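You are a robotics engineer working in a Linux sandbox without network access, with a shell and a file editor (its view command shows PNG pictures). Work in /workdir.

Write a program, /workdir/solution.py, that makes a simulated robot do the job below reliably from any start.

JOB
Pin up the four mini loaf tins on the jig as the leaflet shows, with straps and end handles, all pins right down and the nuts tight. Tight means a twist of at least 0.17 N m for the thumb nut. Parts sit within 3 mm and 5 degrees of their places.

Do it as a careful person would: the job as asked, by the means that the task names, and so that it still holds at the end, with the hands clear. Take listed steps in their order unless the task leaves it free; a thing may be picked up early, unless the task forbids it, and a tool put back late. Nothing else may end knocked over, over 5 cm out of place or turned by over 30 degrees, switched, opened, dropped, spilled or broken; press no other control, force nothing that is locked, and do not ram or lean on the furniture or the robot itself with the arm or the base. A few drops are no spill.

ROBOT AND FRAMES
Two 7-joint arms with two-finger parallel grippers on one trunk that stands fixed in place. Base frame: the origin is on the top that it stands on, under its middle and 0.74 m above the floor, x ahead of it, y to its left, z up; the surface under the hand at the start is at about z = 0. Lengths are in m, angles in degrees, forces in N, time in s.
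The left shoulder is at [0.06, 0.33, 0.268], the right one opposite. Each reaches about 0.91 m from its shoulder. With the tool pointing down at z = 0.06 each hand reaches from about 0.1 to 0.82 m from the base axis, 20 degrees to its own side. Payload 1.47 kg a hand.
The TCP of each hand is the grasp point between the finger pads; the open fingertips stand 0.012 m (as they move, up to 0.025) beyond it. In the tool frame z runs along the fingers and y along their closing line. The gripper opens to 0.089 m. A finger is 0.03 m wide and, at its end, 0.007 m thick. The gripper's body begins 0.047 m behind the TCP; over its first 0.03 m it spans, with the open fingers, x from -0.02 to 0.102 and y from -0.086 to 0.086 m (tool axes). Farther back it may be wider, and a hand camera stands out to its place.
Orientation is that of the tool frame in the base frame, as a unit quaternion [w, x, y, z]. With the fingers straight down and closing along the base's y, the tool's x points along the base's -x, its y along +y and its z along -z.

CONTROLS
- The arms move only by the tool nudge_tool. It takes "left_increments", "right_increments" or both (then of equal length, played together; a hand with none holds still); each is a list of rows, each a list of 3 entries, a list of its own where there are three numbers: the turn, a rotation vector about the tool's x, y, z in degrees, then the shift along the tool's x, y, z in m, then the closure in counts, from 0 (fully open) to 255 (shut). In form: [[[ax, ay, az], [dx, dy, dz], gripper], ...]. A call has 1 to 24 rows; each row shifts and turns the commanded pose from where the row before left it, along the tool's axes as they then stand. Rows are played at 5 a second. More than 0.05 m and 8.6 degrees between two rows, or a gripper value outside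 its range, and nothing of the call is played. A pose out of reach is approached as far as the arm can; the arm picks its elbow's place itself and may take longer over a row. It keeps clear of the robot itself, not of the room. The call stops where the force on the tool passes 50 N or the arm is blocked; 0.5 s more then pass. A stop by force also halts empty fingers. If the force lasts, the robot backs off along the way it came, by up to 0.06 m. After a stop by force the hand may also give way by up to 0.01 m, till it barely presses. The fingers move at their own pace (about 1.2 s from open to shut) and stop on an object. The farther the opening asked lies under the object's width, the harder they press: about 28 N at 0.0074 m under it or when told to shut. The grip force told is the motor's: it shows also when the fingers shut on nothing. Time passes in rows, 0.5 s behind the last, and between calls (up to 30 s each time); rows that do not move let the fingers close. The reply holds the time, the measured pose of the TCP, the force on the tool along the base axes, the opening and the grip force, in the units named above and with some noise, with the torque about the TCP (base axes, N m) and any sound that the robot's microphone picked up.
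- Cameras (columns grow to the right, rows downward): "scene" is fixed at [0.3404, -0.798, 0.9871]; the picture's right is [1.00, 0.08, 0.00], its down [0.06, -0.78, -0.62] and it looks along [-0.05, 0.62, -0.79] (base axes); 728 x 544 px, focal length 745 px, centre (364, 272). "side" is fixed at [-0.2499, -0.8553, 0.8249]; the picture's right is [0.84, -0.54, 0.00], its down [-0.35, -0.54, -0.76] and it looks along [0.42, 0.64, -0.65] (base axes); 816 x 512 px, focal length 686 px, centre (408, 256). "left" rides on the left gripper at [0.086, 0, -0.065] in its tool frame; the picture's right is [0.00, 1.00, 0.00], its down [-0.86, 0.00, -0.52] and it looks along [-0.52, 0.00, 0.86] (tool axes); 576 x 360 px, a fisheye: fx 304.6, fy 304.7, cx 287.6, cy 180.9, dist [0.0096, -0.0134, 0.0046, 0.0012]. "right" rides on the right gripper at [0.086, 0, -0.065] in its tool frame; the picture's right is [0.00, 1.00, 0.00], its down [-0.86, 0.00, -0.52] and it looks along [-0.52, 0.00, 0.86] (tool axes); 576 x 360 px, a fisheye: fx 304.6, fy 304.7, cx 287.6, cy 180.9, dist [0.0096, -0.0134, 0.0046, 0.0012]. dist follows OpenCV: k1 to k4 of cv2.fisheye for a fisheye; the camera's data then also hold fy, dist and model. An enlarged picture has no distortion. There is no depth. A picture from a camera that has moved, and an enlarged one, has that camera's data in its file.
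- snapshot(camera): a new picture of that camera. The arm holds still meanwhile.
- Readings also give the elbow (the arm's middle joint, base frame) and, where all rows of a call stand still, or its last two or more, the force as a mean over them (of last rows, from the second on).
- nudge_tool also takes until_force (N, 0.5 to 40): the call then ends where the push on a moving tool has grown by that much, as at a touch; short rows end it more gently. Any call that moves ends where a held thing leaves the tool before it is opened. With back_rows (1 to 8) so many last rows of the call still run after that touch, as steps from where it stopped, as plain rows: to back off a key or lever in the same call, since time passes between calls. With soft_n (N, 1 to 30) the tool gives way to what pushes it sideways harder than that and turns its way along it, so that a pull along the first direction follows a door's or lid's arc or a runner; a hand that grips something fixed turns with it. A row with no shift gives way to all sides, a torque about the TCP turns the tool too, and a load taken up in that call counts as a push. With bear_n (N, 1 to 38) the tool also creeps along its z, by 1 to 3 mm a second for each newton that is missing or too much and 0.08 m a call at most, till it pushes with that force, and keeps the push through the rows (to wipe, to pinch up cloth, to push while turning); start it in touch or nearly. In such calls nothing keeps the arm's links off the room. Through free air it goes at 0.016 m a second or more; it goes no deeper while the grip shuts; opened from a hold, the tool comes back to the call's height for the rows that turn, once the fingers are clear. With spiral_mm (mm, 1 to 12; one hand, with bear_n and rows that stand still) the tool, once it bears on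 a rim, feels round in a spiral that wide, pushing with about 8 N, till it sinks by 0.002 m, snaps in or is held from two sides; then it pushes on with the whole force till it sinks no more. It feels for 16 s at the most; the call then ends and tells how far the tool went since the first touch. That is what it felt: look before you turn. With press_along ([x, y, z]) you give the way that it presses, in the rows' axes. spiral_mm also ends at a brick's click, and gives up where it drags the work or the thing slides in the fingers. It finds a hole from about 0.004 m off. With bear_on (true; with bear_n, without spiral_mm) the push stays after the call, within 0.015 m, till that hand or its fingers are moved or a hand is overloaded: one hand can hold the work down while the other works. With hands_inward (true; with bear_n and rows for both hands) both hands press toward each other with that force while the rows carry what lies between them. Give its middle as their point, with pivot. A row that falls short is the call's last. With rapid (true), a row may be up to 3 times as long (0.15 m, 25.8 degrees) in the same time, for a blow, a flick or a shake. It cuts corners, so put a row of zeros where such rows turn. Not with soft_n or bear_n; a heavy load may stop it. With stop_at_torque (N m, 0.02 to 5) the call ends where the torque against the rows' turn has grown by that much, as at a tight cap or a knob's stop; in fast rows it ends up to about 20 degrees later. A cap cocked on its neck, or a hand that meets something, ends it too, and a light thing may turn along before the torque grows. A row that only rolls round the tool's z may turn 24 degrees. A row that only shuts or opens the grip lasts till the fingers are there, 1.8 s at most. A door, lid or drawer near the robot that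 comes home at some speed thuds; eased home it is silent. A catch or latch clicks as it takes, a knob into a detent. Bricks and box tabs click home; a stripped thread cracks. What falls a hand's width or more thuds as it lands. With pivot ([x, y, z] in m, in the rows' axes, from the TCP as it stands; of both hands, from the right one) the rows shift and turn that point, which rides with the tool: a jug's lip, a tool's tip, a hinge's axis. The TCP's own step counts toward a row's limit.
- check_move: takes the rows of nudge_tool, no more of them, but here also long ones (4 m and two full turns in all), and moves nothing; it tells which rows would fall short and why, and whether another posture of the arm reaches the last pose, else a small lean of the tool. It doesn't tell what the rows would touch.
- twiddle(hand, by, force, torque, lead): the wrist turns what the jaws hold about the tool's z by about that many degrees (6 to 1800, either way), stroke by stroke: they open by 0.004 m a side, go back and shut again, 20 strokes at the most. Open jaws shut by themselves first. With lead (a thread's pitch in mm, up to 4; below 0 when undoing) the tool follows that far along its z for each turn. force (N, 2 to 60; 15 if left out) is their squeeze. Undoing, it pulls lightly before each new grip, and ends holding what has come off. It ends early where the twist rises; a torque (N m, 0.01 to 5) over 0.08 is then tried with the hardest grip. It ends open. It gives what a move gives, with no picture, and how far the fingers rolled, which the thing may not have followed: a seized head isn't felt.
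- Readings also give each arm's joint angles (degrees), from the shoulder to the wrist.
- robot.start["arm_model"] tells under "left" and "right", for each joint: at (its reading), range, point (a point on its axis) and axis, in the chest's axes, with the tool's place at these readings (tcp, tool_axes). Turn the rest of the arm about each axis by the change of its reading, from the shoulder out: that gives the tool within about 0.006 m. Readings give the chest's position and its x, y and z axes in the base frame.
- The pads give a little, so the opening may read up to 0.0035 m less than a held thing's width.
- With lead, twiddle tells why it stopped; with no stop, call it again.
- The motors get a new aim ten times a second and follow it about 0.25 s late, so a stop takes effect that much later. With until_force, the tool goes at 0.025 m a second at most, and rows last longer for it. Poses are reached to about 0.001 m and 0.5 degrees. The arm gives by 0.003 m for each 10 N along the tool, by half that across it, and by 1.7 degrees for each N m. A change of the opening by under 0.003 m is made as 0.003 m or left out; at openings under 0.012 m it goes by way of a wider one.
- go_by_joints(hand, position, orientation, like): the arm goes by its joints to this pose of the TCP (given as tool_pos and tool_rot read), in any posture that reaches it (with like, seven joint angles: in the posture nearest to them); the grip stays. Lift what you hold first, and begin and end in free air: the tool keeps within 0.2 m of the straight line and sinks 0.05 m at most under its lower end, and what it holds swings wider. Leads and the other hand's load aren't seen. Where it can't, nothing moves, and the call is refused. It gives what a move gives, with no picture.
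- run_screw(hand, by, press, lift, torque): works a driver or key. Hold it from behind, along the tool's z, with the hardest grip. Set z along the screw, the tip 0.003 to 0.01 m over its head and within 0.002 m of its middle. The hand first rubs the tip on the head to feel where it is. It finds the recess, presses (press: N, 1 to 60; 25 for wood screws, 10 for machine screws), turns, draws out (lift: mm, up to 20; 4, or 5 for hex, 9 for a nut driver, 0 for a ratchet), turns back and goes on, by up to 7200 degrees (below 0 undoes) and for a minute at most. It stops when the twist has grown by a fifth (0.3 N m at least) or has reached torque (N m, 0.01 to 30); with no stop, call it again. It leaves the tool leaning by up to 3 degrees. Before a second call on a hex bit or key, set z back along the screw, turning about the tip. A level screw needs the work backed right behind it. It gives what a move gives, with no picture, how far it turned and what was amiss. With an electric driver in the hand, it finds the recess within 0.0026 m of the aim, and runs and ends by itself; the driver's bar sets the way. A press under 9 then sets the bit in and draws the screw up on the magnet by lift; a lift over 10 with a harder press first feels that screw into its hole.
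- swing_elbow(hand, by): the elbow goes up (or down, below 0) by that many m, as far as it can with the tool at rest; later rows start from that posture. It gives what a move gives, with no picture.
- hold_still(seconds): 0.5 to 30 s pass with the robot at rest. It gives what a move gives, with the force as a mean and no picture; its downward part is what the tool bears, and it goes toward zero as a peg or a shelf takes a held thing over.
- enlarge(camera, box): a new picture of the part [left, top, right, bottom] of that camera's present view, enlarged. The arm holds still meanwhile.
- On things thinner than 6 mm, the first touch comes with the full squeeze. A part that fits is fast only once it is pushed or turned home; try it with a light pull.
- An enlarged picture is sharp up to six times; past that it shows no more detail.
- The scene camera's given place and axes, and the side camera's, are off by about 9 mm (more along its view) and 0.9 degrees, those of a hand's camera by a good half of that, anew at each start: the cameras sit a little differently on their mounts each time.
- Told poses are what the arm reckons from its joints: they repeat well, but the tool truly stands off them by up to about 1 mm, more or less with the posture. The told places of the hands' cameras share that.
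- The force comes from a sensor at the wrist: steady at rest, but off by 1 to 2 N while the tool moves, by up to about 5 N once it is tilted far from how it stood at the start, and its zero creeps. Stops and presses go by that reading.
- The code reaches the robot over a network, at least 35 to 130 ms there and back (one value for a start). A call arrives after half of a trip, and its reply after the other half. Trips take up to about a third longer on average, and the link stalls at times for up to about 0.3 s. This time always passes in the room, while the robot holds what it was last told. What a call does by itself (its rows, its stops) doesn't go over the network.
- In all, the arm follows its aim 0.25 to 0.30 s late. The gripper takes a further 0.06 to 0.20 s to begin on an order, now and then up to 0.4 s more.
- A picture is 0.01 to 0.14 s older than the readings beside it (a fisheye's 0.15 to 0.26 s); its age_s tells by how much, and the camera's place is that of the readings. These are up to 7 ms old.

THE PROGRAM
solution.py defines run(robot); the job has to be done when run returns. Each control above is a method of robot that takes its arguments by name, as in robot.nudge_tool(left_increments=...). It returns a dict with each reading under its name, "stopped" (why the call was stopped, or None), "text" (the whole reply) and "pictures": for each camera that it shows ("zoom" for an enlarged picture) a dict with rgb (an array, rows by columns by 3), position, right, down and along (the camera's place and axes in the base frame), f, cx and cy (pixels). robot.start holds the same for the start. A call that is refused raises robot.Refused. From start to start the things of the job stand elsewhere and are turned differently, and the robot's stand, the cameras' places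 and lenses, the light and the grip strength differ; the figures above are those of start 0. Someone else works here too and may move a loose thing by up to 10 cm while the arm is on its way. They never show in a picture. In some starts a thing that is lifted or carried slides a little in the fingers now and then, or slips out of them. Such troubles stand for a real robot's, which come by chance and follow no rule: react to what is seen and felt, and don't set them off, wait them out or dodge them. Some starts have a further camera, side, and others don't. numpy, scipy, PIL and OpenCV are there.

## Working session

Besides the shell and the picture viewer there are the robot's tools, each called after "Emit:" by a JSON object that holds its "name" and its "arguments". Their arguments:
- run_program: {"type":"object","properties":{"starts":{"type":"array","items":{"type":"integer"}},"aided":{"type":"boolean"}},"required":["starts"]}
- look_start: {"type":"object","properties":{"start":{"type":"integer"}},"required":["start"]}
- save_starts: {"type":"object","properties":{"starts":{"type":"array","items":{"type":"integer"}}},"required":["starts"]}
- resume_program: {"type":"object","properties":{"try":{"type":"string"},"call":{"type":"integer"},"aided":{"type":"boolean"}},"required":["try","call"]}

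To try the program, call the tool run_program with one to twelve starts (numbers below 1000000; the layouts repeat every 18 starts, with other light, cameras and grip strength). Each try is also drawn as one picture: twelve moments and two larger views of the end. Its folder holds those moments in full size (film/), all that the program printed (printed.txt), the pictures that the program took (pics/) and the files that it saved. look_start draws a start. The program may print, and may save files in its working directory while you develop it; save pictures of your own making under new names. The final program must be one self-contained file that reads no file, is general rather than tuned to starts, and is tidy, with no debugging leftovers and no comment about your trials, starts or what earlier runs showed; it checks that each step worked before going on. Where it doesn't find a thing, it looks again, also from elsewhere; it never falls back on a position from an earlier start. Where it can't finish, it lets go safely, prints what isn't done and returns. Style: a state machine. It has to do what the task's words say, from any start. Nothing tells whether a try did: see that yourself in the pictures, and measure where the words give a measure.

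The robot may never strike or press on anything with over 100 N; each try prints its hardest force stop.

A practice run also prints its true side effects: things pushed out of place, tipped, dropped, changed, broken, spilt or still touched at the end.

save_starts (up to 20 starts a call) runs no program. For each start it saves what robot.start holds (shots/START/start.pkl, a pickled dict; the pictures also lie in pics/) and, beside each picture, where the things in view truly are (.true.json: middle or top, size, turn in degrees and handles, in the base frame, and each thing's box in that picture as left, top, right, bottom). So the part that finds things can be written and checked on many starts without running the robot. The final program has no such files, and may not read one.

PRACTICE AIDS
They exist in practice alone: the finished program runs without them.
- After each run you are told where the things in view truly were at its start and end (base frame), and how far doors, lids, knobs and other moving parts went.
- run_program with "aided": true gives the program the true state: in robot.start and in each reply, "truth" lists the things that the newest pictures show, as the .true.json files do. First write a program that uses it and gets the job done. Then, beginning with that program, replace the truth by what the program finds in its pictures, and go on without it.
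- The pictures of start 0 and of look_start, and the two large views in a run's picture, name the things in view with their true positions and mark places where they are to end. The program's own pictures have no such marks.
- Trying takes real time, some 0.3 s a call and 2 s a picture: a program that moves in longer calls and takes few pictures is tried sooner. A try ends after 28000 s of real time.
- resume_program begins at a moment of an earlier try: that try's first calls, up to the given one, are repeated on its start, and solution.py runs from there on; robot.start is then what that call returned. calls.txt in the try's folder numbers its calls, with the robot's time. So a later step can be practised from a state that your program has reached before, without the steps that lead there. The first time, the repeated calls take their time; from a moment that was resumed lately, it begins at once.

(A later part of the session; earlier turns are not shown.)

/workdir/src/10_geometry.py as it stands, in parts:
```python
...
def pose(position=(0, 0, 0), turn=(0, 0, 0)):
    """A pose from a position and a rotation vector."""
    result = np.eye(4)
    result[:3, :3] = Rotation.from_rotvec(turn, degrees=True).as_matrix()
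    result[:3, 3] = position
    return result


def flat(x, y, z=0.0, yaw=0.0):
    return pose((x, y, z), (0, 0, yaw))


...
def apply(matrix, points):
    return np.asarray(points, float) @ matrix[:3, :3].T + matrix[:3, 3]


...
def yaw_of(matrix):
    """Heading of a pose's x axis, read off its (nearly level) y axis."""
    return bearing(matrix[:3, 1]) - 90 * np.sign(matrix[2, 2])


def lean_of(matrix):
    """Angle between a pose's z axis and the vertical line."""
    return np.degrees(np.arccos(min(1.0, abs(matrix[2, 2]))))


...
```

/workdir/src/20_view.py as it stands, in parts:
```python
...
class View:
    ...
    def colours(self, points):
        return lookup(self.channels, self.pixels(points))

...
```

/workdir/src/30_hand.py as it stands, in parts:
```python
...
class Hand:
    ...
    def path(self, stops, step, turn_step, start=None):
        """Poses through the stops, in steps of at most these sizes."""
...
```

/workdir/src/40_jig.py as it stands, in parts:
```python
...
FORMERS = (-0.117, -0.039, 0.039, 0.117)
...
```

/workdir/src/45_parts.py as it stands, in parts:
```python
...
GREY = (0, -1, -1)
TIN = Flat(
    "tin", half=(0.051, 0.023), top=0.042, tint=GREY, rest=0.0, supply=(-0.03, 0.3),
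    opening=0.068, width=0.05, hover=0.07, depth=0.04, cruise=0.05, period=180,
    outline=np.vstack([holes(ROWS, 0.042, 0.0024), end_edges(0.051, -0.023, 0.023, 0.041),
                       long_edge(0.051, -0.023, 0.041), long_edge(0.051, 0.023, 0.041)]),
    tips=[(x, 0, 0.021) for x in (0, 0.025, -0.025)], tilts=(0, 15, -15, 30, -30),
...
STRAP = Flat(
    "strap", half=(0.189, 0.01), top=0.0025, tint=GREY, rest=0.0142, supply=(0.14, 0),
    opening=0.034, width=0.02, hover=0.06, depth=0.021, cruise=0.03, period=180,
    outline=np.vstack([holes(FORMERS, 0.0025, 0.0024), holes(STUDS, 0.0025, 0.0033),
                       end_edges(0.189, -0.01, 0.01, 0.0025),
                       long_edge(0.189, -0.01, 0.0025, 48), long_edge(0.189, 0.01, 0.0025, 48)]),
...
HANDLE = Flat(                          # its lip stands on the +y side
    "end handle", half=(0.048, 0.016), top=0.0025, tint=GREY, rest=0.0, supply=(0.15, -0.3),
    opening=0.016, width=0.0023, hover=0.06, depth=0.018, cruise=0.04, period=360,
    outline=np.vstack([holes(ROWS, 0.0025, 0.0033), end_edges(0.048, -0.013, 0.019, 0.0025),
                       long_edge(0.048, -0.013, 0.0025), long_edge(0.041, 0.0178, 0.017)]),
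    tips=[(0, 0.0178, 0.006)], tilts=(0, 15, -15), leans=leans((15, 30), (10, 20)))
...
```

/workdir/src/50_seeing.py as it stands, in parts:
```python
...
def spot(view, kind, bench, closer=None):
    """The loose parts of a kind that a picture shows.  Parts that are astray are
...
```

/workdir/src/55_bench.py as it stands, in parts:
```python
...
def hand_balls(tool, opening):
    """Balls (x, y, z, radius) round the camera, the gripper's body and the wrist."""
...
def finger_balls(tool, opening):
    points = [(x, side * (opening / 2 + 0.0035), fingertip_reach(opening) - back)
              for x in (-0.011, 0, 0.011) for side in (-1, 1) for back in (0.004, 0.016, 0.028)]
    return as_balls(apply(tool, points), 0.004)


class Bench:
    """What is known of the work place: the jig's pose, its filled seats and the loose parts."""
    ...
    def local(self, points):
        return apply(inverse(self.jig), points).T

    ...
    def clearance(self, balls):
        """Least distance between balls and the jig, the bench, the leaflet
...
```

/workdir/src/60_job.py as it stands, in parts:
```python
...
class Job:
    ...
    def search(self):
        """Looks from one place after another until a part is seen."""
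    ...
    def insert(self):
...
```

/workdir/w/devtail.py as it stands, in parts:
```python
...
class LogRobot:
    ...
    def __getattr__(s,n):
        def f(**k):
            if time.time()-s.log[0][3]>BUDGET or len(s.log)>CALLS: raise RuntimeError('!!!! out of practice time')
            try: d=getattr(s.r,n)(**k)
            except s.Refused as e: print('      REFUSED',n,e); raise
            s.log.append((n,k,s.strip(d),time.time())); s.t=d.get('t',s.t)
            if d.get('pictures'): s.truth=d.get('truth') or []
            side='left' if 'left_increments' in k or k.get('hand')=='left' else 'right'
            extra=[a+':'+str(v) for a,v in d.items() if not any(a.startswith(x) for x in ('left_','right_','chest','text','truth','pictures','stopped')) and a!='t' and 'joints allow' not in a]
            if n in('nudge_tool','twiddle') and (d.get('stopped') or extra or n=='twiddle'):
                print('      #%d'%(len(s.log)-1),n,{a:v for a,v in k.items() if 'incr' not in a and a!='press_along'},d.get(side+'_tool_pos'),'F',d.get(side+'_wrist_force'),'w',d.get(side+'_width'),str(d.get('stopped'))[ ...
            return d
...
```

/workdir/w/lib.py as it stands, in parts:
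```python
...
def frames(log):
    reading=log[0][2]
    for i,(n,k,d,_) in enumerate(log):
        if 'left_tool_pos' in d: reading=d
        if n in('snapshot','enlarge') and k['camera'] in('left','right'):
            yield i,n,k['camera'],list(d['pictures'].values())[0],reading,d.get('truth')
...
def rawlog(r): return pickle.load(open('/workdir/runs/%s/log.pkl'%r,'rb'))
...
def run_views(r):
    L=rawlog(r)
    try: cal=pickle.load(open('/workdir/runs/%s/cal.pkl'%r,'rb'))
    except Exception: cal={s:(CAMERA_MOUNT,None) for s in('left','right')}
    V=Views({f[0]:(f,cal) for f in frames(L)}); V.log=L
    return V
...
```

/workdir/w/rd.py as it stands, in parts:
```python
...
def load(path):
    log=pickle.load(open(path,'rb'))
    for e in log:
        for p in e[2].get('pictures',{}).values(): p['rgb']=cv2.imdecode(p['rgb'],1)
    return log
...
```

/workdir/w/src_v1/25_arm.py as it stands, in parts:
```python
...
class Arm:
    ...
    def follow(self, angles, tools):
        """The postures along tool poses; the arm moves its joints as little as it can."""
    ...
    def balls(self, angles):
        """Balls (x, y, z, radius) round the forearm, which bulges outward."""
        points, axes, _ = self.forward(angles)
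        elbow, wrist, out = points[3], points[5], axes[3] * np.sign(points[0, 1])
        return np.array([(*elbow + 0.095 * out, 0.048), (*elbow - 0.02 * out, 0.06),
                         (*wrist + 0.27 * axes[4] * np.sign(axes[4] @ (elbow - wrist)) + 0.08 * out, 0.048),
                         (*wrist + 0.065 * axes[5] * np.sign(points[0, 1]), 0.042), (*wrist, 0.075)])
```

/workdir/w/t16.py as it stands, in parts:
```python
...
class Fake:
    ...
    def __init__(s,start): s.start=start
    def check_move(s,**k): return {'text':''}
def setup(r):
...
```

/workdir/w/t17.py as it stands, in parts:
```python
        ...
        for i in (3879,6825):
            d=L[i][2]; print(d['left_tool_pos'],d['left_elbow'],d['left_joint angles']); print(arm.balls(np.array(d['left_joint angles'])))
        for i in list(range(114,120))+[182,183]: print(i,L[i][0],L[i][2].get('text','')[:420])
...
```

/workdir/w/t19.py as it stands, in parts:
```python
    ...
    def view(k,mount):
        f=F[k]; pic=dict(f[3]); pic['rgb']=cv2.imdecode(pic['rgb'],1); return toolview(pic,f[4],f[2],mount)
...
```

```bash
cd /workdir && cat > w/t21.py <<'E'
import sys; sys.path.insert(0,'w')
from lib import *
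def tool(d,s):
    w,x,y,z=d[s+'_tool_rot']; return pose(d[s+'_tool_pos'],Rotation.from_quat([x,y,z,w]).as_rotvec(degrees=True))
for run,y0,ids in(('015_start13',.45,(170,193,307,308)),('015_start12',.25,(120,122,129,157,167))):
    L=rawlog(run); B=Bench(); B.jig=flat(.3,y0)
    for i in ids:
        d=L[i][2]; t=tool(d,'left'); o=d['left_width']
        hb=hand_balls(t,o); fb=finger_balls(t,o)
        x,y,z=B.local(fb[:,:3]); lf=(0.865*(0.195+0.58*z-x)-fb[:,3]).min()
        print(run,i,t[:3,3],'f%.0f l%.0f o%.3f'%(yaw_of(t),lean_of(t)*np.sign(t[2,0]),o),d['left_wrist_force'],np.round([1000*B.clearance(b[None]) for b in hb]),'finger-leaflet %.0f'%(1000*lf))
    del L
E
python3 w/t21.py; for s in 1 15 6 7; do echo == $s; grep -iE "side effect|pressed|hardest|pushed|tipped" runs/015_start$s/printed.txt | head -3 | cut -c1-200; grep -E "passed its limit" runs/015_start$s/out.txt | grep nudge | cut -c1-100 | head -5; done
```

```text
015_start13 170 [0.4808 0.4506 0.0474] f90 l-0 o0.034 [0.6, -0.2, -0.1] [ 45.  62.  63.  14.  71.  42.  82. 117.] finger-leaflet 4
015_start13 193 [0.482  0.4485 0.0453] f-90 l-0 o0.034 [1.1, 0.1, -0.2] [ 42.  59.  61.  72.  12.  39.  80. 115.] finger-leaflet 2
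015_start13 307 [0.4982 0.4468 0.0529] f120 l4 o0.005 [1.0, -0.1, -0.5] [67. 66. 26. 13. 56. 23. 58. 87.] finger-leaflet 1
015_start13 308 [0.495  0.4456 0.0518] f120 l4 o0.033 [-5.7, -2.7, 1.0] [69. 68. 28.  4. 69. 25. 60. 90.] finger-leaflet -8
015_start12 120 [0.2912 0.7213 0.1075] f193 l-0 o0.068 [0.0, -0.5, -0.3] [ 74.  65.  34.   3. 118.  29.  24.  10.] finger-leaflet 202
015_start12 122 [0.291  0.715  0.1431] f193 l-0 o0.087 [1.1, -10.0, -5.6] [ 80.  71.  40.   0. 134.  35.  30.  14.] finger-leaflet 222
015_start12 129 [0.2895 0.7207 0.1327] f12 l-0 o0.068 [-0.2, -0.4, -0.1] [ 38.  44.  51. 119.   3.  29.  24.   9.] finger-leaflet 217
015_start12 157 [0.2882 0.7197 0.116 ] f12 l0 o0.068 [0.1, -0.1, -0.1] [ 39.  45.  53. 120.   5.  31.  26.  11.] finger-leaflet 209
015_start12 167 [0.2885 0.7146 0.0816] f12 l-0 o0.087 [0.7, -7.2, -3.8] [ 43.  49.  58. 128.   0.  35.  30.  15.] finger-leaflet 193
== 1
== 15
== 6
== 7
```

```bash
cd /workdir && python3 - <<'E'
import json,glob,numpy as np
for s in range(18):
    T={}
    for f in glob.glob(f'shots/{s}/pics/*.true.json'):
        j=json.load(open(f)); j=j if isinstance(j,list) else j.get('things',j)
        for o in j:
            if 'centre' in o: T[(o['name'],tuple(np.round(o['centre'],3)))]=o
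    y0=[k[1][1] for k in T if 'jig' in k[0]]
    tins=[(k[1][0],k[1][1],round(o.get('turn',o.get('yaw',0)))) for k,o in T.items() if k[0]=='mini loaf tin']
    print(s,y0[:1],' '.join('(%.3f %.3f %d)%s'%(x,y,a,'*' if min(np.hypot(x-.06,y-.33),np.hypot(x,y))<0.17 else '') for x,y,a in tins))
E
sed -E "s/\['stops so far.*//; s/; the commanded pose.*//; s/the force on the tool changed by as much as was asked/touch/" runs/015_start1/out.txt | grep -E "spot|grasp|====" | head -14 | cut -c1-150
```

```text
0 [] (0.055 0.139 -73)* (0.237 0.362 168) (0.317 0.203 -100) (0.407 0.342 24)
1 [] (0.094 0.236 98)* (0.250 0.453 32) (0.381 0.308 -80) (0.459 0.402 -82)
2 [] (0.138 0.209 155)* (0.240 0.460 104) (0.403 0.305 -114) (0.414 0.451 -95)
3 [] (0.087 0.578 -55) (0.073 0.749 -122) (0.375 0.727 -86) (0.345 0.815 -82)
4 [] (0.166 0.509 -8) (0.142 0.693 137) (0.369 0.503 -104) (0.293 0.665 -82)
5 [] (0.185 0.274 122)* (0.248 0.408 -111) (0.337 0.303 -86) (0.458 0.476 62)
6 [] (0.165 0.496 -89) (0.099 0.616 91) (0.360 0.532 -65) (0.290 0.657 128)
7 [] (0.132 0.665 164) (0.166 0.842 109) (0.348 0.735 -68) (0.399 0.869 99)
8 [] (0.135 0.677 -122) (0.174 0.817 -158) (0.443 0.734 -97) (0.398 0.873 27)
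9 [] (0.124 0.640 -41) (0.252 0.883 -176) (0.384 0.709 -77) (0.394 0.882 -41)
10 [] (0.091 0.717 1) (0.212 0.847 123) (0.320 0.715 -88) (0.394 0.848 76)
11 [] (0.098 0.213 77)* (0.223 0.396 -107) (0.458 0.328 -111) (0.425 0.484 -141)
12 [] (0.162 0.504 -119) (0.087 0.635 -44) (0.310 0.537 -105) (0.289 0.719 -78)
13 [] (0.077 0.626 -42) (0.247 0.754 -76) (0.410 0.717 -98) (0.321 0.860 -112)
14 [] (0.225 0.338 -91)* (0.188 0.432 116)* (0.377 0.310 -102) (0.320 0.481 -171)
15 [] (0.133 0.703 -66) (0.214 0.845 -77) (0.479 0.742 -91) (0.394 0.895 -99)
16 [] (0.075 0.612 13) (0.221 0.809 -132) (0.393 0.731 115) (0.449 0.868 -127)
17 [] (0.079 0.566 -122) (0.210 0.748 145) (0.360 0.627 -78) (0.341 0.750 47)
  69.4 #43 next_step ======== 0 tin [ 0.    -0.117]
      #47 spot (0.080 0.258 z-0 l0 y10) (0.159 0.354 z-0 l0 y8) (-0.050 0.405 z-0 l0 y-238)
  86.9 #54 grasp left part (0.083 0.259 z-0 l0 y10) facing 10 lean 0 cost 1.66 -> seat 0 0 
 108.9 #67 next_step ======== 1 tin [ 0.    -0.039]
 114.7 #72 grasp left part (0.161 0.353 z-0 l0 y8) facing 8 lean 0 cost 1.85 -> seat 0 0 
 135.4 #84 next_step ======== 2 tin [0.    0.039]
 142.1 #89 grasp left part (-0.050 0.406 z-0 l0 y-238) facing 122 lean 0 cost 2.23 -> seat 0 0 
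 166.0 #102 next_step ======== 3 tin [0.    0.117]
      #106 spot 
      #113 spot (-0.206 0.186 z-0 l0 y8)
      #229 spot 
      #232 spot 
      #235 spot 
      #238 spot (-0.204 0.181 z-0 l0 y8)
```

```bash
cd /workdir && cat > w/t22.py <<'E'
import sys,re; sys.path.insert(0,'w')
from lib import *
from collections import defaultdict
def tool(d,s):
    w,x,y,z=d[s+'_tool_rot']; return pose(d[s+'_tool_pos'],Rotation.from_quat([x,y,z,w]).as_rotvec(degrees=True))
rows=[]
for run in sys.argv[1:]:
    L=rawlog(run); cur=L[0][2]
    for n,k,d,_ in L:
        if 'left_tool_pos' in d: cur=d
        if n=='check_move':
            s='left' if 'left_increments' in k else 'right'; t=tool(cur,s); P=[]
            for r in k[s+'_increments']: t=t@pose(r[1],r[0]); P.append(t)
            rows.append((run,s,P,k[s+'_increments'][-1][2],d['text'],cur[s+'_joint angles']))
    del L
pickle.dump(rows,open('w/checks.pkl','wb')); print(len(rows))
c=Counter(re.sub(r'[-\d.]+','#',r[4])[:230] for r in rows)
for t,n in c.most_common(14): print(n,t.replace('\n',' | '))
E
python3 w/t22.py 015_start1 015_start11 015_start12 015_start13 015_start2 015_start6 015_start7 014_start2 014_start11 014_start35
```

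```text
5775
2695 right hand would fall short: row #, #, # (row #: the arm would meet the other arm; short by # m and # degrees; no clear posture reaches the last pose from here)
1420 every row is in reach
765 right hand would fall short: row #, #, #, # (row #: the arm would meet the other arm; short by # m and # degrees; no clear posture reaches the last pose from here)
207 right hand would fall short: row #, #, # (row #: the arm would meet the robot's body; short by # m and # degrees; no clear posture reaches the last pose from here)
131 right hand would fall short: row # (row #: the arm would meet the robot's body; short by # m and # degrees; no clear posture reaches the last pose from here)
68 right hand would fall short: row #, #, #, #, # (row #: the arm would meet the other arm; short by # m and # degrees; no clear posture reaches the last pose from here)
49 right hand would fall short: row #, #, #, #, #, # (row #: the arm would meet the other arm; short by # m and # degrees; no clear posture reaches the last pose from here)
42 right hand would fall short: row #, # (row #: the arm would meet the other arm; short by # m and # degrees; no clear posture reaches the last pose from here)
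29 right hand would fall short: row #, #, #, # (row #: the arm would meet the other arm; short by # m and # degrees; another posture of the arm reaches the last pose)
28 right hand would fall short: row #, #, # (row #: the arm would meet the other arm; short by # m and # degrees; another posture of the arm reaches the last pose)
24 left hand would fall short: row #, #, #, #, # (row #: the arm would meet the robot's body; short by # m and # degrees; another posture of the arm reaches the last pose)
23 right hand would fall short: row #, #, #, #, #, #, # (row #: the arm would meet the other arm; short by # m and # degrees; no clear posture reaches the last pose from here)
13 right hand would fall short: row #, #, # (row #: the arm would meet the other arm; short by # m and # degrees; no clear posture reaches the last pose from here; it does with the tool turned by [#, #, #] degrees about the base axes
13 left hand would fall short: row #, #, #, #, #, # (row #: the arm would meet the robot's body; short by # m and # degrees; another posture of the arm reaches the last pose)
```

```bash
cd /workdir && cat > w/t23.py <<'E'
import sys,re; sys.path.insert(0,'w')
from lib import *
R=pickle.load(open('w/checks.pkl','rb')); seen=set(); out=[]
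for run,s,P,c,text,q in R:
    key=(s,tuple(np.round(P[-1].ravel(),2)))
    if key in seen: continue
    seen.add(key)
    o=0.0892-c*0.000352
    bad=[int(v) for v in re.search(r'row ([\d, ]+) \(',text).group(1).split(',')] if 'short' in text else []
    why='' if not bad else re.search(r'\(row \d+: ([^;]*)',text).group(1)
    for i,t in enumerate(P):
        if bad and i+1>bad[0]: break
        b=np.vstack([hand_balls(t,o),finger_balls(t,o)])
        for name,f in (('own',(0.06,0.33 if s=='left' else -0.33)),('other',(0.06,-0.33 if s=='left' else 0.33)),('mast',(0,0))):
            d=np.linalg.norm(b[:,:2]-f,axis=1)-b[:,3]; j=d.argmin()
            if d[j]<0.16: out.append((name,bool(bad and i+1==bad[0]),d[j],j,b[j,2],why,s,t[:3,3],yaw_of(t),lean_of(t)*np.sign(t[2,0]),o))
for name in('own','other','mast'):
    ok=sorted([e for e in out if e[0]==name and not e[1]],key=lambda e:e[2])[:5]
    no=sorted([e for e in out if e[0]==name and e[1]],key=lambda e:-e[2])
    print(name,'passing:')
    for e in ok: print('   %.3f ball %d z %.2f %s %s f%.0f l%.0f o%.3f'%(e[2],e[3],e[4],e[6],np.round(e[7],3),e[8],e[9],e[10]))
    print(' failing',len(no),np.round([e[2] for e in no][::max(1,len(no)//25)],3))
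    for e in no[::max(1,len(no)//8)]: print('   %.3f ball %d z %.2f %s %s f%.0f l%.0f o%.3f %s'%(e[2],e[3],e[4],e[6],np.round(e[7],3),e[8],e[9],e[10],e[5]))
E
python3 w/t23.py
```

```text
own passing:
   0.050 ball 4 z 0.33 left [0.117 0.208 0.272] f27 l15 o0.089
   0.051 ball 4 z 0.33 left [0.163 0.416 0.271] f132 l15 o0.089
   0.053 ball 4 z 0.33 left [0.145 0.218 0.271] f36 l14 o0.089
   0.056 ball 4 z 0.33 left [0.128 0.203 0.271] f23 l14 o0.089
   0.058 ball 0 z 0.36 left [0.174 0.394 0.271] f240 l15 o0.089
 failing 11 [0.105 0.069 0.068 0.067 0.066 0.066 0.066 0.034 0.032 0.031 0.03 ]
   0.105 ball 0 z 0.36 left [0.154 0.469 0.27 ] f192 l15 o0.089 joint 1, 7 at its end (1 is at the shoulder)
   0.069 ball 2 z 0.23 left [0.161 0.376 0.097] f0 l-15 o0.068 the arm would meet the robot's body
   0.068 ball 7 z 0.40 left [0.155 0.431 0.095] f0 l0 o0.068 joint 2, 4 at its end (1 is at the shoulder)
   0.067 ball 7 z 0.39 left [0.155 0.431 0.095] f0 l0 o-0.001 joint 2, 4 at its end (1 is at the shoulder)
   0.066 ball 2 z 0.23 left [0.16  0.288 0.098] f-0 l-15 o0.068 the arm would meet the robot's body
   0.066 ball 2 z 0.23 left [0.16  0.289 0.098] f-0 l-15 o-0.001 the arm would meet the robot's body
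   0.066 ball 7 z 0.40 left [0.154 0.428 0.096] f0 l0 o-0.001 joint 2, 4 at its end (1 is at the shoulder)
   0.034 ball 7 z 0.40 left [0.154 0.376 0.096] f0 l0 o0.068 joint 2, 4 at its end (1 is at the shoulder)
   0.032 ball 7 z 0.40 left [0.153 0.376 0.096] f-0 l0 o-0.001 joint 2, 4 at its end (1 is at the shoulder)
   0.031 ball 2 z 0.22 left [0.155 0.367 0.098] f0 l0 o-0.001 joint 2, 4 at its end (1 is at the shoulder)
   0.030 ball 2 z 0.22 left [0.155 0.367 0.096] f0 l0 o0.068 joint 2, 4 at its end (1 is at the shoulder)
other passing:
   0.009 ball 7 z 0.50 right [0.168 0.224 0.209] f-27 l15 o0.089
   0.043 ball 7 z 0.46 right [0.133 0.176 0.183] f157 l-23 o0.089
   0.047 ball 0 z 0.29 right [0.199 0.282 0.216] f157 l8 o0.089
   0.048 ball 7 z 0.58 right [0.158 0.171 0.287] f-52 l13 o0.089
   0.049 ball 7 z 0.49 right [0.163 0.209 0.197] f-4 l15 o0.089
 failing 1238 [0.16  0.11  0.096 0.085 0.077 0.072 0.067 0.061 0.057 0.055 0.054 0.052 0.048 0.046 0.043 0.038 0.034 0.032 0.029 0.027 0.023 0.02  0.017 0.014 0.011 0.003]
   0.160 ball 7 z 0.45 right [0.359 0.323 0.16 ] f-24 l15 o0.089 the arm is stretched
   0.083 ball 0 z 0.28 right [0.189 0.284 0.2  ] f110 l9 o0.089 the arm would meet the other arm
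   0.064 ball 23 z 0.05 right [0.136 0.244 0.05 ] f188 l30 o0.089 the arm would meet the robot's body
   0.054 ball 0 z 0.28 right [0.16  0.28  0.199] f109 l9 o0.089 the arm would meet the other arm
   0.048 ball 11 z 0.16 right [0.047 0.229 0.158] f189 l-30 o0.089 the arm would meet the other arm
   0.035 ball 3 z 0.22 right [0.045 0.23  0.159] f188 l-15 o0.089 the arm would meet the other arm
   0.027 ball 7 z 0.46 right [0.097 0.241 0.161] f60 l0 o0.089 the arm would meet the other arm
   0.017 ball 3 z 0.22 right [0.094 0.23  0.16 ] f189 l-15 o0.089 the arm would meet the other arm
   -0.005 ball 0 z 0.33 right [0.083 0.293 0.241] f131 l19 o0.089 the arm would meet the other arm
mast passing:
   -0.060 ball 7 z 0.51 right [ 0.113 -0.023  0.233] f-7 l22 o0.089
   -0.060 ball 7 z 0.52 right [ 0.111 -0.022  0.236] f-7 l21 o0.089
   -0.060 ball 7 z 0.52 right [ 0.109 -0.023  0.236] f-7 l21 o0.089
   -0.059 ball 7 z 0.51 right [ 0.108 -0.024  0.233] f-7 l22 o0.089
   -0.059 ball 7 z 0.51 right [ 0.108 -0.024  0.233] f-7 l21 o0.089
 failing 596 [0.16  0.157 0.155 0.153 0.152 0.151 0.15  0.149 0.148 0.145 0.144 0.143 0.141 0.139 0.137 0.135 0.133 0.13  0.125 0.118 0.092 0.084 0.066 0.044 0.031 0.021]
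   0.160 ball 7 z 0.50 right [0.112 0.225 0.21 ] f-0 l15 o0.089 the arm would meet the other arm
   0.153 ball 4 z 0.25 right [0.136 0.178 0.184] f165 l13 o0.089 the arm would meet the other arm
   0.149 ball 4 z 0.22 right [0.051 0.232 0.161] f188 l-15 o0.089 the arm would meet the other arm
   0.145 ball 4 z 0.22 right [0.045 0.229 0.158] f189 l-15 o0.089 the arm would meet the other arm
   0.139 ball 4 z 0.21 right [0.047 0.229 0.158] f189 l-30 o0.089 the arm would meet the other arm
   0.133 ball 2 z 0.31 right [0.115 0.171 0.19 ] f78 l0 o0.089 the arm would meet the other arm
   0.116 ball 4 z 0.25 right [0.109 0.17  0.19 ] f160 l0 o0.089 the arm would meet the other arm
   0.049 ball 3 z 0.31 left [-0.098 -0.046  0.239] f155 l10 o0.089 the arm would meet the robot's body
   0.012 ball 7 z 0.53 left [-0.09  -0.062  0.23 ] f245 l7 o0.089 the arm would meet the robot's body
```

```bash
cd /workdir && grep -n -B3 -A2 -E "blocked|passed its limit" runs/015_start1/out.txt | cut -c1-230 | head -30; cat > w/t24.py <<'E'
import sys; sys.path.insert(0,'w')
from lib import *
L=rawlog('015_start1'); arm=Arm(L[0][2],'left'); B=Bench(); B.jig=flat(.3,.05)
prev=None
for i,(n,k,d,_) in enumerate(L):
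    if n=='nudge_tool' and 'left_increments' in k:
        q=np.array(d['left_joint angles']); b=arm.balls(q); c=B.clearance(b)
        if c<0.012 or 'blocked' in str(d['stopped']): print(i,d['t'],q,np.round(d['left_tool_pos'],2),'clear %.3f'%c,'minx %.3f'%(b[:,0]-b[:,3]).min(),str(d['stopped'])[:50],d['left_wrist_force'])
E
python3 w/t24.py | head -20
```

```text
1366-      #1125 to_seat 116 errands [('l', -2.9), ('r', -2.9), ('r', -2.6)]
1367-      #1130 look 0.41 d [ 1.  25.4  1. ] (0.006 0.119 z15 l15 y1) 
1368- 703.3 #1130 recover !!!!!!!! the tin was no longer where it had been seen
1369:      #1131 nudge_tool {} [0.2987, 0.1924, 0.17] F [-0.1, -0.2, 0.4] w 0.068 stopped in row 3 (left hand): the arm was blocked (forearm on something outside); the commanded pose is now th ['the left forearm leant on something
1370: 706.3 #1131 recover !!!!!!!! the left arm did not get there (stopped in row 3 (left hand): the arm was blocked (forearm on something outside); the commanded pose is now the measured one)
1371- 706.3 #1131 search 
1372-      #1133 nudge_tool {} [0.2987, 0.1925, 0.1699] F [-0.3, -0.3, 0.2] w 0.0888 None ['hardest press of base, trunk or arm so far:67 N', 'stops so far:1']
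--
5044-      #3652 nudge_tool {} [0.3008, 0.1835, 0.1332] F [-0.1, -0.4, 0.4] w 0.068 None ['hardest press of base, trunk or arm so far:67 N', 'stops so far:1']
5045-      #3654 look 0.39 d [ 3.4 32.   6.1] (0.005 0.119 z13 l25 y4) 
5046-1783.0 #3654 recover !!!!!!!! the tin was no longer where it had been seen
5047:      #3655 nudge_tool {} [0.2989, 0.1938, 0.1672] F [-0.2, -0.3, 0.3] w 0.068 stopped in row 3 (left hand): the arm was blocked (forearm on something outside); the commanded pose is now th ['the left forearm leant on somethi
5048:1786.6 #3655 recover !!!!!!!! the left arm did not get there (stopped in row 3 (left hand): the arm was blocked (forearm on something outside); the commanded pose is now the measured one)
5049-1786.6 #3655 search 
5050-      #3657 nudge_tool {} [0.299, 0.194, 0.167] F [-0.3, -0.3, 0.2] w 0.0888 None ['hardest press of base, trunk or arm so far:80 N', 'stops so far:2']
--
5065-      #3710 nudge_tool {} [0.3016, 0.1825, 0.1342] F [-0.3, -0.2, 0.4] w 0.068 None ['hardest press of base, trunk or arm so far:80 N', 'stops so far:2']
5066-      #3712 look 0.35 d [ 0.7 25.3  1. ] (0.005 0.119 z15 l15 y1) 
5067-1827.6 #3712 recover !!!!!!!! the tin was no longer where it had been seen
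5068:      #3713 nudge_tool {} [0.3004, 0.1914, 0.1632] F [0.0, -0.7, 0.2] w 0.068 stopped in row 3 (left hand): the arm was blocked (forearm on something outside); the commanded pose is now th ['the left forearm leant on somethin
5069:1831.4 #3713 recover !!!!!!!! the left arm did not get there (stopped in row 3 (left hand): the arm was blocked (forearm on something outside); the commanded pose is now the measured one)
5070-1831.4 #3713 search 
5071-      #3715 nudge_tool {} [0.3004, 0.1916, 0.1631] F [0.1, -0.3, 0.4] w 0.0888 None ['hardest press of base, trunk or arm so far:83 N', 'stops so far:3']
--
5300-      #3876 nudge_tool {} [0.3003, 0.1816, 0.1335] F [0.0, -0.4, 0.7] w 0.068 None ['hardest press of base, trunk or arm so far:83 N', 'stops so far:3']
5301-      #3878 look 0.39 d [ 2.6 32.1  6.4] (0.005 0.118 z13 l26 y4) 
5302-1900.0 #3878 recover !!!!!!!! the tin was no longer where it had been seen
5303:      #3879 nudge_tool {} [0.2979, 0.1919, 0.1695] F [0.0, 0.1, 0.5] w 0.068 stopped in row 3 (left hand): the arm was blocked (forearm on something outside); the commanded pose is now th ['the left forearm leant on something
5304:1903.5 #3879 recover !!!!!!!! the left arm did not get there (stopped in row 3 (left hand): the arm was blocked (forearm on something outside); the commanded pose is now the measured one)
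5305-1903.5 #3879 search 
1128 703.3 [-129.9   42.1  149.2  168.9  -12.1   40.9   32. ] [0.3  0.18 0.13] clear -0.000 minx -0.092 None [-0.1, -0.4, 0.3]
1131 706.3 [-135.1   47.4  155.7  165.6   -8.    51.1   29.7] [0.3  0.19 0.17] clear -0.003 minx -0.124 stopped in row 3 (left hand): the arm was blocked  [-0.1, -0.2, 0.4]
3652 1783.0 [-129.5   42.   148.5  168.6  -12.2   41.6   31.7] [0.3  0.18 0.13] clear -0.001 minx -0.091 None [-0.1, -0.4, 0.4]
3655 1786.6 [-134.6   46.8  154.7  165.4   -8.4   51.2   29.2] [0.3  0.19 0.17] clear -0.003 minx -0.120 stopped in row 3 (left hand): the arm was blocked  [-0.2, -0.3, 0.3]
3657 1788.8 [-139.2   45.4  159.5  165.5   -3.5   50.8   25.3] [0.3  0.19 0.17] clear 0.012 minx -0.128 None [-0.3, -0.3, 0.2]
3682 1806.8 [-130.1   42.2  149.6  168.9  -12.8   41.2   32.6] [0.3  0.18 0.13] clear -0.000 minx -0.093 None [-0.3, -0.2, 0.4]
3685 1808.5 [-132.2   48.5  153.   165.6  -11.8   51.5   32.8] [0.3  0.19 0.17] clear -0.012 minx -0.118 None [0.2, -0.5, 0.3]
3710 1827.6 [-130.5   42.2  149.8  169.1  -11.7   40.8   32.1] [0.3  0.18 0.13] clear 0.000 minx -0.094 None [-0.3, -0.2, 0.4]
3713 1831.4 [-134.2   46.8  154.4  166.4   -9.4   49.1   30.6] [0.3  0.19 0.16] clear -0.004 minx -0.119 stopped in row 3 (left hand): the arm was blocked  [0.0, -0.7, 0.2]
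3715 1833.5 [-138.9   45.4  159.5  166.5   -4.    48.6   26.4] [0.3  0.19 0.16] clear 0.011 minx -0.128 None [0.1, -0.3, 0.4]
3876 1900.0 [-129.7   42.2  149.6  169.   -12.6   41.1   33. ] [0.3  0.18 0.13] clear -0.000 minx -0.092 None [0.0, -0.4, 0.7]
3879 1903.5 [-134.9   47.5  156.   165.7   -8.6   51.1   30.5] [0.3  0.19 0.17] clear -0.003 minx -0.124 stopped in row 3 (left hand): the arm was blocked  [0.0, 0.1, 0.5]
3881 1905.7 [-139.6   46.2  161.   165.8   -3.4   50.7   26.5] [0.3  0.19 0.17] clear 0.012 minx -0.133 None [-0.1, -0.3, 0.6]
4044 1972.9 [-129.6   41.4  151.2  168.3  -12.7   42.1   34.1] [0.3  0.18 0.13] clear 0.004 minx -0.091 None [0.0, -0.5, 0.8]
4047 1974.8 [-131.6   48.1  154.1  164.7  -11.7   52.4   34.2] [0.3  0.19 0.17] clear -0.010 minx -0.116 None [0.3, -0.6, 0.8]
6822 3190.9 [-130.1   42.1  149.6  168.8  -11.3   41.4   31.6] [0.3  0.18 0.13] clear 0.000 minx -0.093 None [0.1, -0.7, 0.2]
6825 3194.2 [-133.8   46.4  154.1  166.1   -9.    49.5   30.3] [0.3  0.19 0.16] clear -0.003 minx -0.117 stopped in row 3 (left hand): the arm was blocked  [0.1, -0.6, 0.0]
6827 3196.6 [-138.5   45.   159.3  166.2   -3.7   49.1   26.2] [0.3  0.19 0.16] clear 0.012 minx -0.126 None [0.1, -0.8, 0.0]
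6852 3215.0 [-129.2   42.4  148.3  168.9  -13.    41.1   32.6] [0.3  0.18 0.13] clear -0.003 minx -0.091 None [-0.1, -0.8, -0.1]
6855 3218.6 [-134.    46.6  154.4  166.3   -9.3   49.5   30. ] [0.3  0.19 0.16] clear -0.003 minx -0.118 stopped in row 3 (left hand): the arm was blocked  [-0.1, -0.7, 0.1]
```

View /workdir/shots/1/pics/000_scene.png

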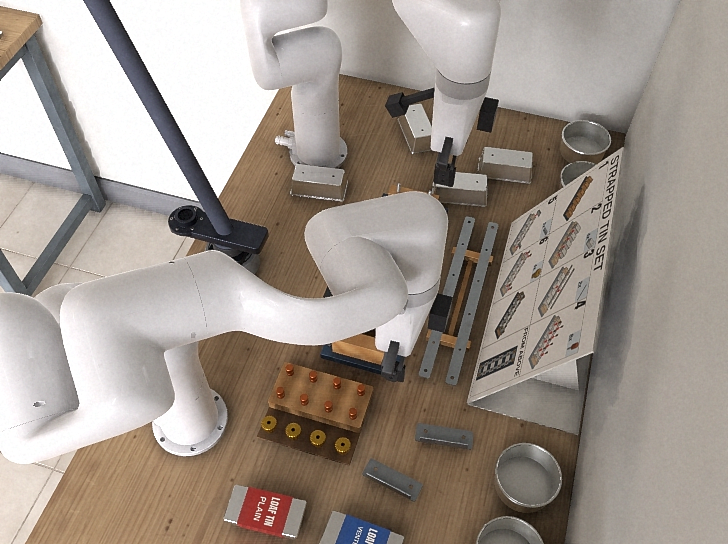

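```bash
cd /workdir && cat > w/t24.py <<'E'
import sys; sys.path.insert(0,'w')
from lib import *
def tool(d,s):
    w,x,y,z=d[s+'_tool_rot']; return pose(d[s+'_tool_pos'],Rotation.from_quat([x,y,z,w]).as_rotvec(degrees=True))
for run,y0 in (('015_start1',.05),('015_start11',.05),('015_start2',.05),('013_start0',-.05),('013_start5',.05),('013_start14',.05)):
    L=rawlog(run); arm=Arm(L[0][2],'left'); B=Bench(); B.jig=flat(.3,y0); cur=L[0][2]; E=[]
    wall=lambda q:(lambda b:(y0+0.546-b[:,1]-b[:,3]).min())(arm.balls(q))
    for i,(n,k,d,_) in enumerate(L[:1400]):
        if n=='nudge_tool' and 'left_increments' in k and not d['stopped'] and len(k['left_increments'])>2:
            t=tool(cur,'left'); P=[]
            for r in k['left_increments']: t=t@pose(r[1],r[0]); P.append(t)
            Q=arm.follow(cur['left_joint angles'],P); q=np.array(d['left_joint angles'])
            E.append((wall(q)-wall(Q[-1]),wall(q),i,Q[-1][:4].round(),q[:4].round(),Q[:,3].max().round(),Q[:,1].min().round(),np.round(t[:3,3],2)))
        if 'left_tool_pos' in d: cur=d
    e=np.array([x[0] for x in E]); print(run,len(E),np.round(np.percentile(e,[0,2,10,50,90]),3),'least',round(min(x[1] for x in E),3))
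    for x in sorted([x for x in E if x[1]<0.06],key=lambda x:x[0])[:4]: print('    %.3f %.3f'%x[:2],*x[2:])
    if run=='015_start1':
        for i in range(1100,1131):
            n,k,d,_=L[i]
            if 'left_tool_pos' in d: print('   ',i,n,np.round(d['left_joint angles'][:4]),np.round(d['left_tool_pos'],2),round(wall(np.array(d['left_joint angles'])),3))
    del L
E
python3 w/t24.py
```

```text
015_start1 60 [-0.034 -0.02  -0.004 -0.     0.002] least -0.004
    -0.034 -0.004 1128 [-141.   39.  163.  169.] [-130.   42.  149.  169.] 169.0 26.0 [0.3  0.18 0.13]
    -0.002 0.018 1101 [-116.   30.  137.  148.] [-115.   30.  136.  148.] 151.0 28.0 [0.33 0.18 0.17]
    -0.002 0.025 105 [ 35. -35. -35. 137.] [ 35. -36. -35. 137.] 150.0 -37.0 [0.39 0.38 0.26]
    -0.001 0.032 1098 [-115.   26.  135.  152.] [-114.   26.  135.  152.] 152.0 7.0 [0.32 0.18 0.13]
    1101 nudge_tool [-115.   30.  136.  148.] [0.33 0.18 0.17] 0.018
    1102 swing_elbow [-138.   23.  158.  148.] [0.33 0.18 0.17] 0.069
    1103 nudge_tool [-138.   23.  158.  148.] [0.33 0.18 0.17] 0.069
    1105 nudge_tool [-114.   25.  154.  133.] [0.35 0.12 0.26] 0.066
    1126 swing_elbow [-130.   23.  168.  133.] [0.35 0.12 0.26] 0.087
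    1128 nudge_tool [-130.   42.  149.  169.] [0.3  0.18 0.13] -0.004
015_start11 28 [-0.002 -0.002 -0.001 -0.     0.001] least 0.036
    -0.001 0.042 74 [-13.   6. -10. 144.] [-13.   6. -10. 144.] 144.0 0.0 [0.42 0.48 0.05]
    -0.000 0.036 70 [-10.  -3. -13. 141.] [-13.  -4. -10. 141.] 152.0 -24.0 [0.43 0.49 0.12]
    -0.000 0.039 76 [-13.  -1. -10. 143.] [-13.  -2. -10. 143.] 144.0 -1.0 [0.42 0.48 0.1 ]
015_start2 70 [-0.003 -0.002 -0.001  0.     0.002] least 0.02
    -0.001 0.024 192 [ 10. -31. -43. 161.] [ 11. -32. -44. 161.] 163.0 -31.0 [0.25 0.46 0.1 ]
    -0.000 0.060 110 [  4.  -8. -23. 146.] [  3.  -8. -22. 146.] 152.0 -24.0 [0.42 0.45 0.12]
    0.001 0.020 186 [ 14. -31. -45. 156.] [ 13. -30. -43. 156.] 156.0 -41.0 [0.26 0.47 0.11]
    0.001 0.028 190 [ 14. -20. -50. 164.] [ 13. -20. -49. 164.] 164.0 -27.0 [0.25 0.46 0.05]
013_start0 39 [-0.003 -0.002 -0.001 -0.     0.001] least 0.018
    -0.003 0.019 231 [ 38.  -3. -29.  51.] [ 36.  -4. -27.  53.] 123.0 -21.0 [0.38 0.3  0.6 ]
    -0.001 0.018 97 [  7. -28.   5. 137.] [  7. -27.   4. 137.] 141.0 -28.0 [0.39 0.26 0.26]
    -0.001 0.027 99 [ 3. -3.  2. 52.] [ 3. -3.  2. 52.] 131.0 -28.0 [0.38 0.3  0.6 ]
    -0.001 0.027 23 [ 0. -3.  5. 51.] [ 1. -3.  4. 52.] 112.0 -19.0 [0.38 0.3  0.6 ]
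013_start5 110 [-0.003 -0.002 -0.001 -0.     0.001] least 0.042
    -0.000 0.053 101 [  4.  11. -23. 138.] [  3.  12. -23. 138.] 138.0 6.0 [0.46 0.48 0.05]
    -0.000 0.042 97 [  7.   1. -27. 136.] [  5.   1. -25. 136.] 136.0 -22.0 [0.46 0.48 0.12]
    0.000 0.044 103 [  5.   1. -25. 136.] [  4.   1. -24. 136.] 138.0 1.0 [0.46 0.48 0.12]
013_start14 84 [-0.006 -0.001 -0.001  0.     0.001] least 0.053
    -0.001 0.053 108 [-20. -38. -16. 167.] [-20. -39. -17. 167.] 167.0 -44.0 [0.21 0.44 0.11]
    0.000 0.055 79 [-31.  -9.   1. 163.] [-31.  -9.   1. 163.] 163.0 -17.0 [0.32 0.48 0.05]
    0.000 0.055 81 [-31. -23.   1. 160.] [-31. -23.   1. 160.] 163.0 -23.0 [0.32 0.48 0.12]
    0.000 0.055 75 [-31. -23.   0. 160.] [-31. -24.   0. 160.] 160.0 -31.0 [0.32 0.48 0.12]
```

```bash
cd /workdir && cat > w/t25.py <<'E'
import sys; sys.path.insert(0,'w')
from lib import *
def face(view,kind,place):
    pts=[(u*kind.half[0],v*kind.half[1],kind.top) for u in np.linspace(-.85,.85,9) for v in (-.5,0,.5)]
    return float(np.median(view.colours(apply(place,pts))@kind.tint))
for r in sorted(glob.glob('runs/01[345]*')):
    r=r[5:]
    if r in('015_start1',): continue
    V=run_views(r); snaps=[k for k in V if V.kind(k)=='snapshot'][:7]; res={}
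    for k in snaps[1:]:
        v,jig,*_=V[k]
        if jig is None: continue
        B=Bench(); B.jig=jig
        for kind in (TIN,STRAP,HANDLE):
            if k==snaps[1] or kind is not TIN:
                res.setdefault(kind.name[:3],[]).extend(round(face(v,kind,p),2) for p in spot(v,kind,B))
        if k==snaps[1]: res['table']=round(float(np.median(v.channels[:200]@GREY)),2)
    k=[k for k in V if V.kind(k)=='enlarge'][2]; v,jig,*_=V[k]
    if jig is not None: res['former']=[round(face(v,TIN,jig@flat(0,y,0.015)),2) for y in FORMERS[1:3]]
    print(r,{a:(b if a in('table','former') else (min(b),max(b))) for a,b in res.items() if b}); del V
E
timeout 550 python3 w/t25.py
```

```text
013_start0 {}
013_start14 {}
013_start16 {}
013_start17 {}
013_start3 {}
013_start4 {}
013_start5 {}
013_start9 {}Traceback (most recent call last):
  File "/workdir/w/t25.py", line 16, in <module>
    res.setdefault(kind.name[:3],[]).extend(round(face(v,kind,p),2) for p in spot(v,kind,B))
                                                                             ~~~~^^^^^^^^^^
  File "/workdir/src/50_seeing.py", line 137, in spot
    start, = resting_poses(view, kind, point, yaw, bench, False)
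    ^^^^^^
ValueError: too many values to unpack (expected 1)
```

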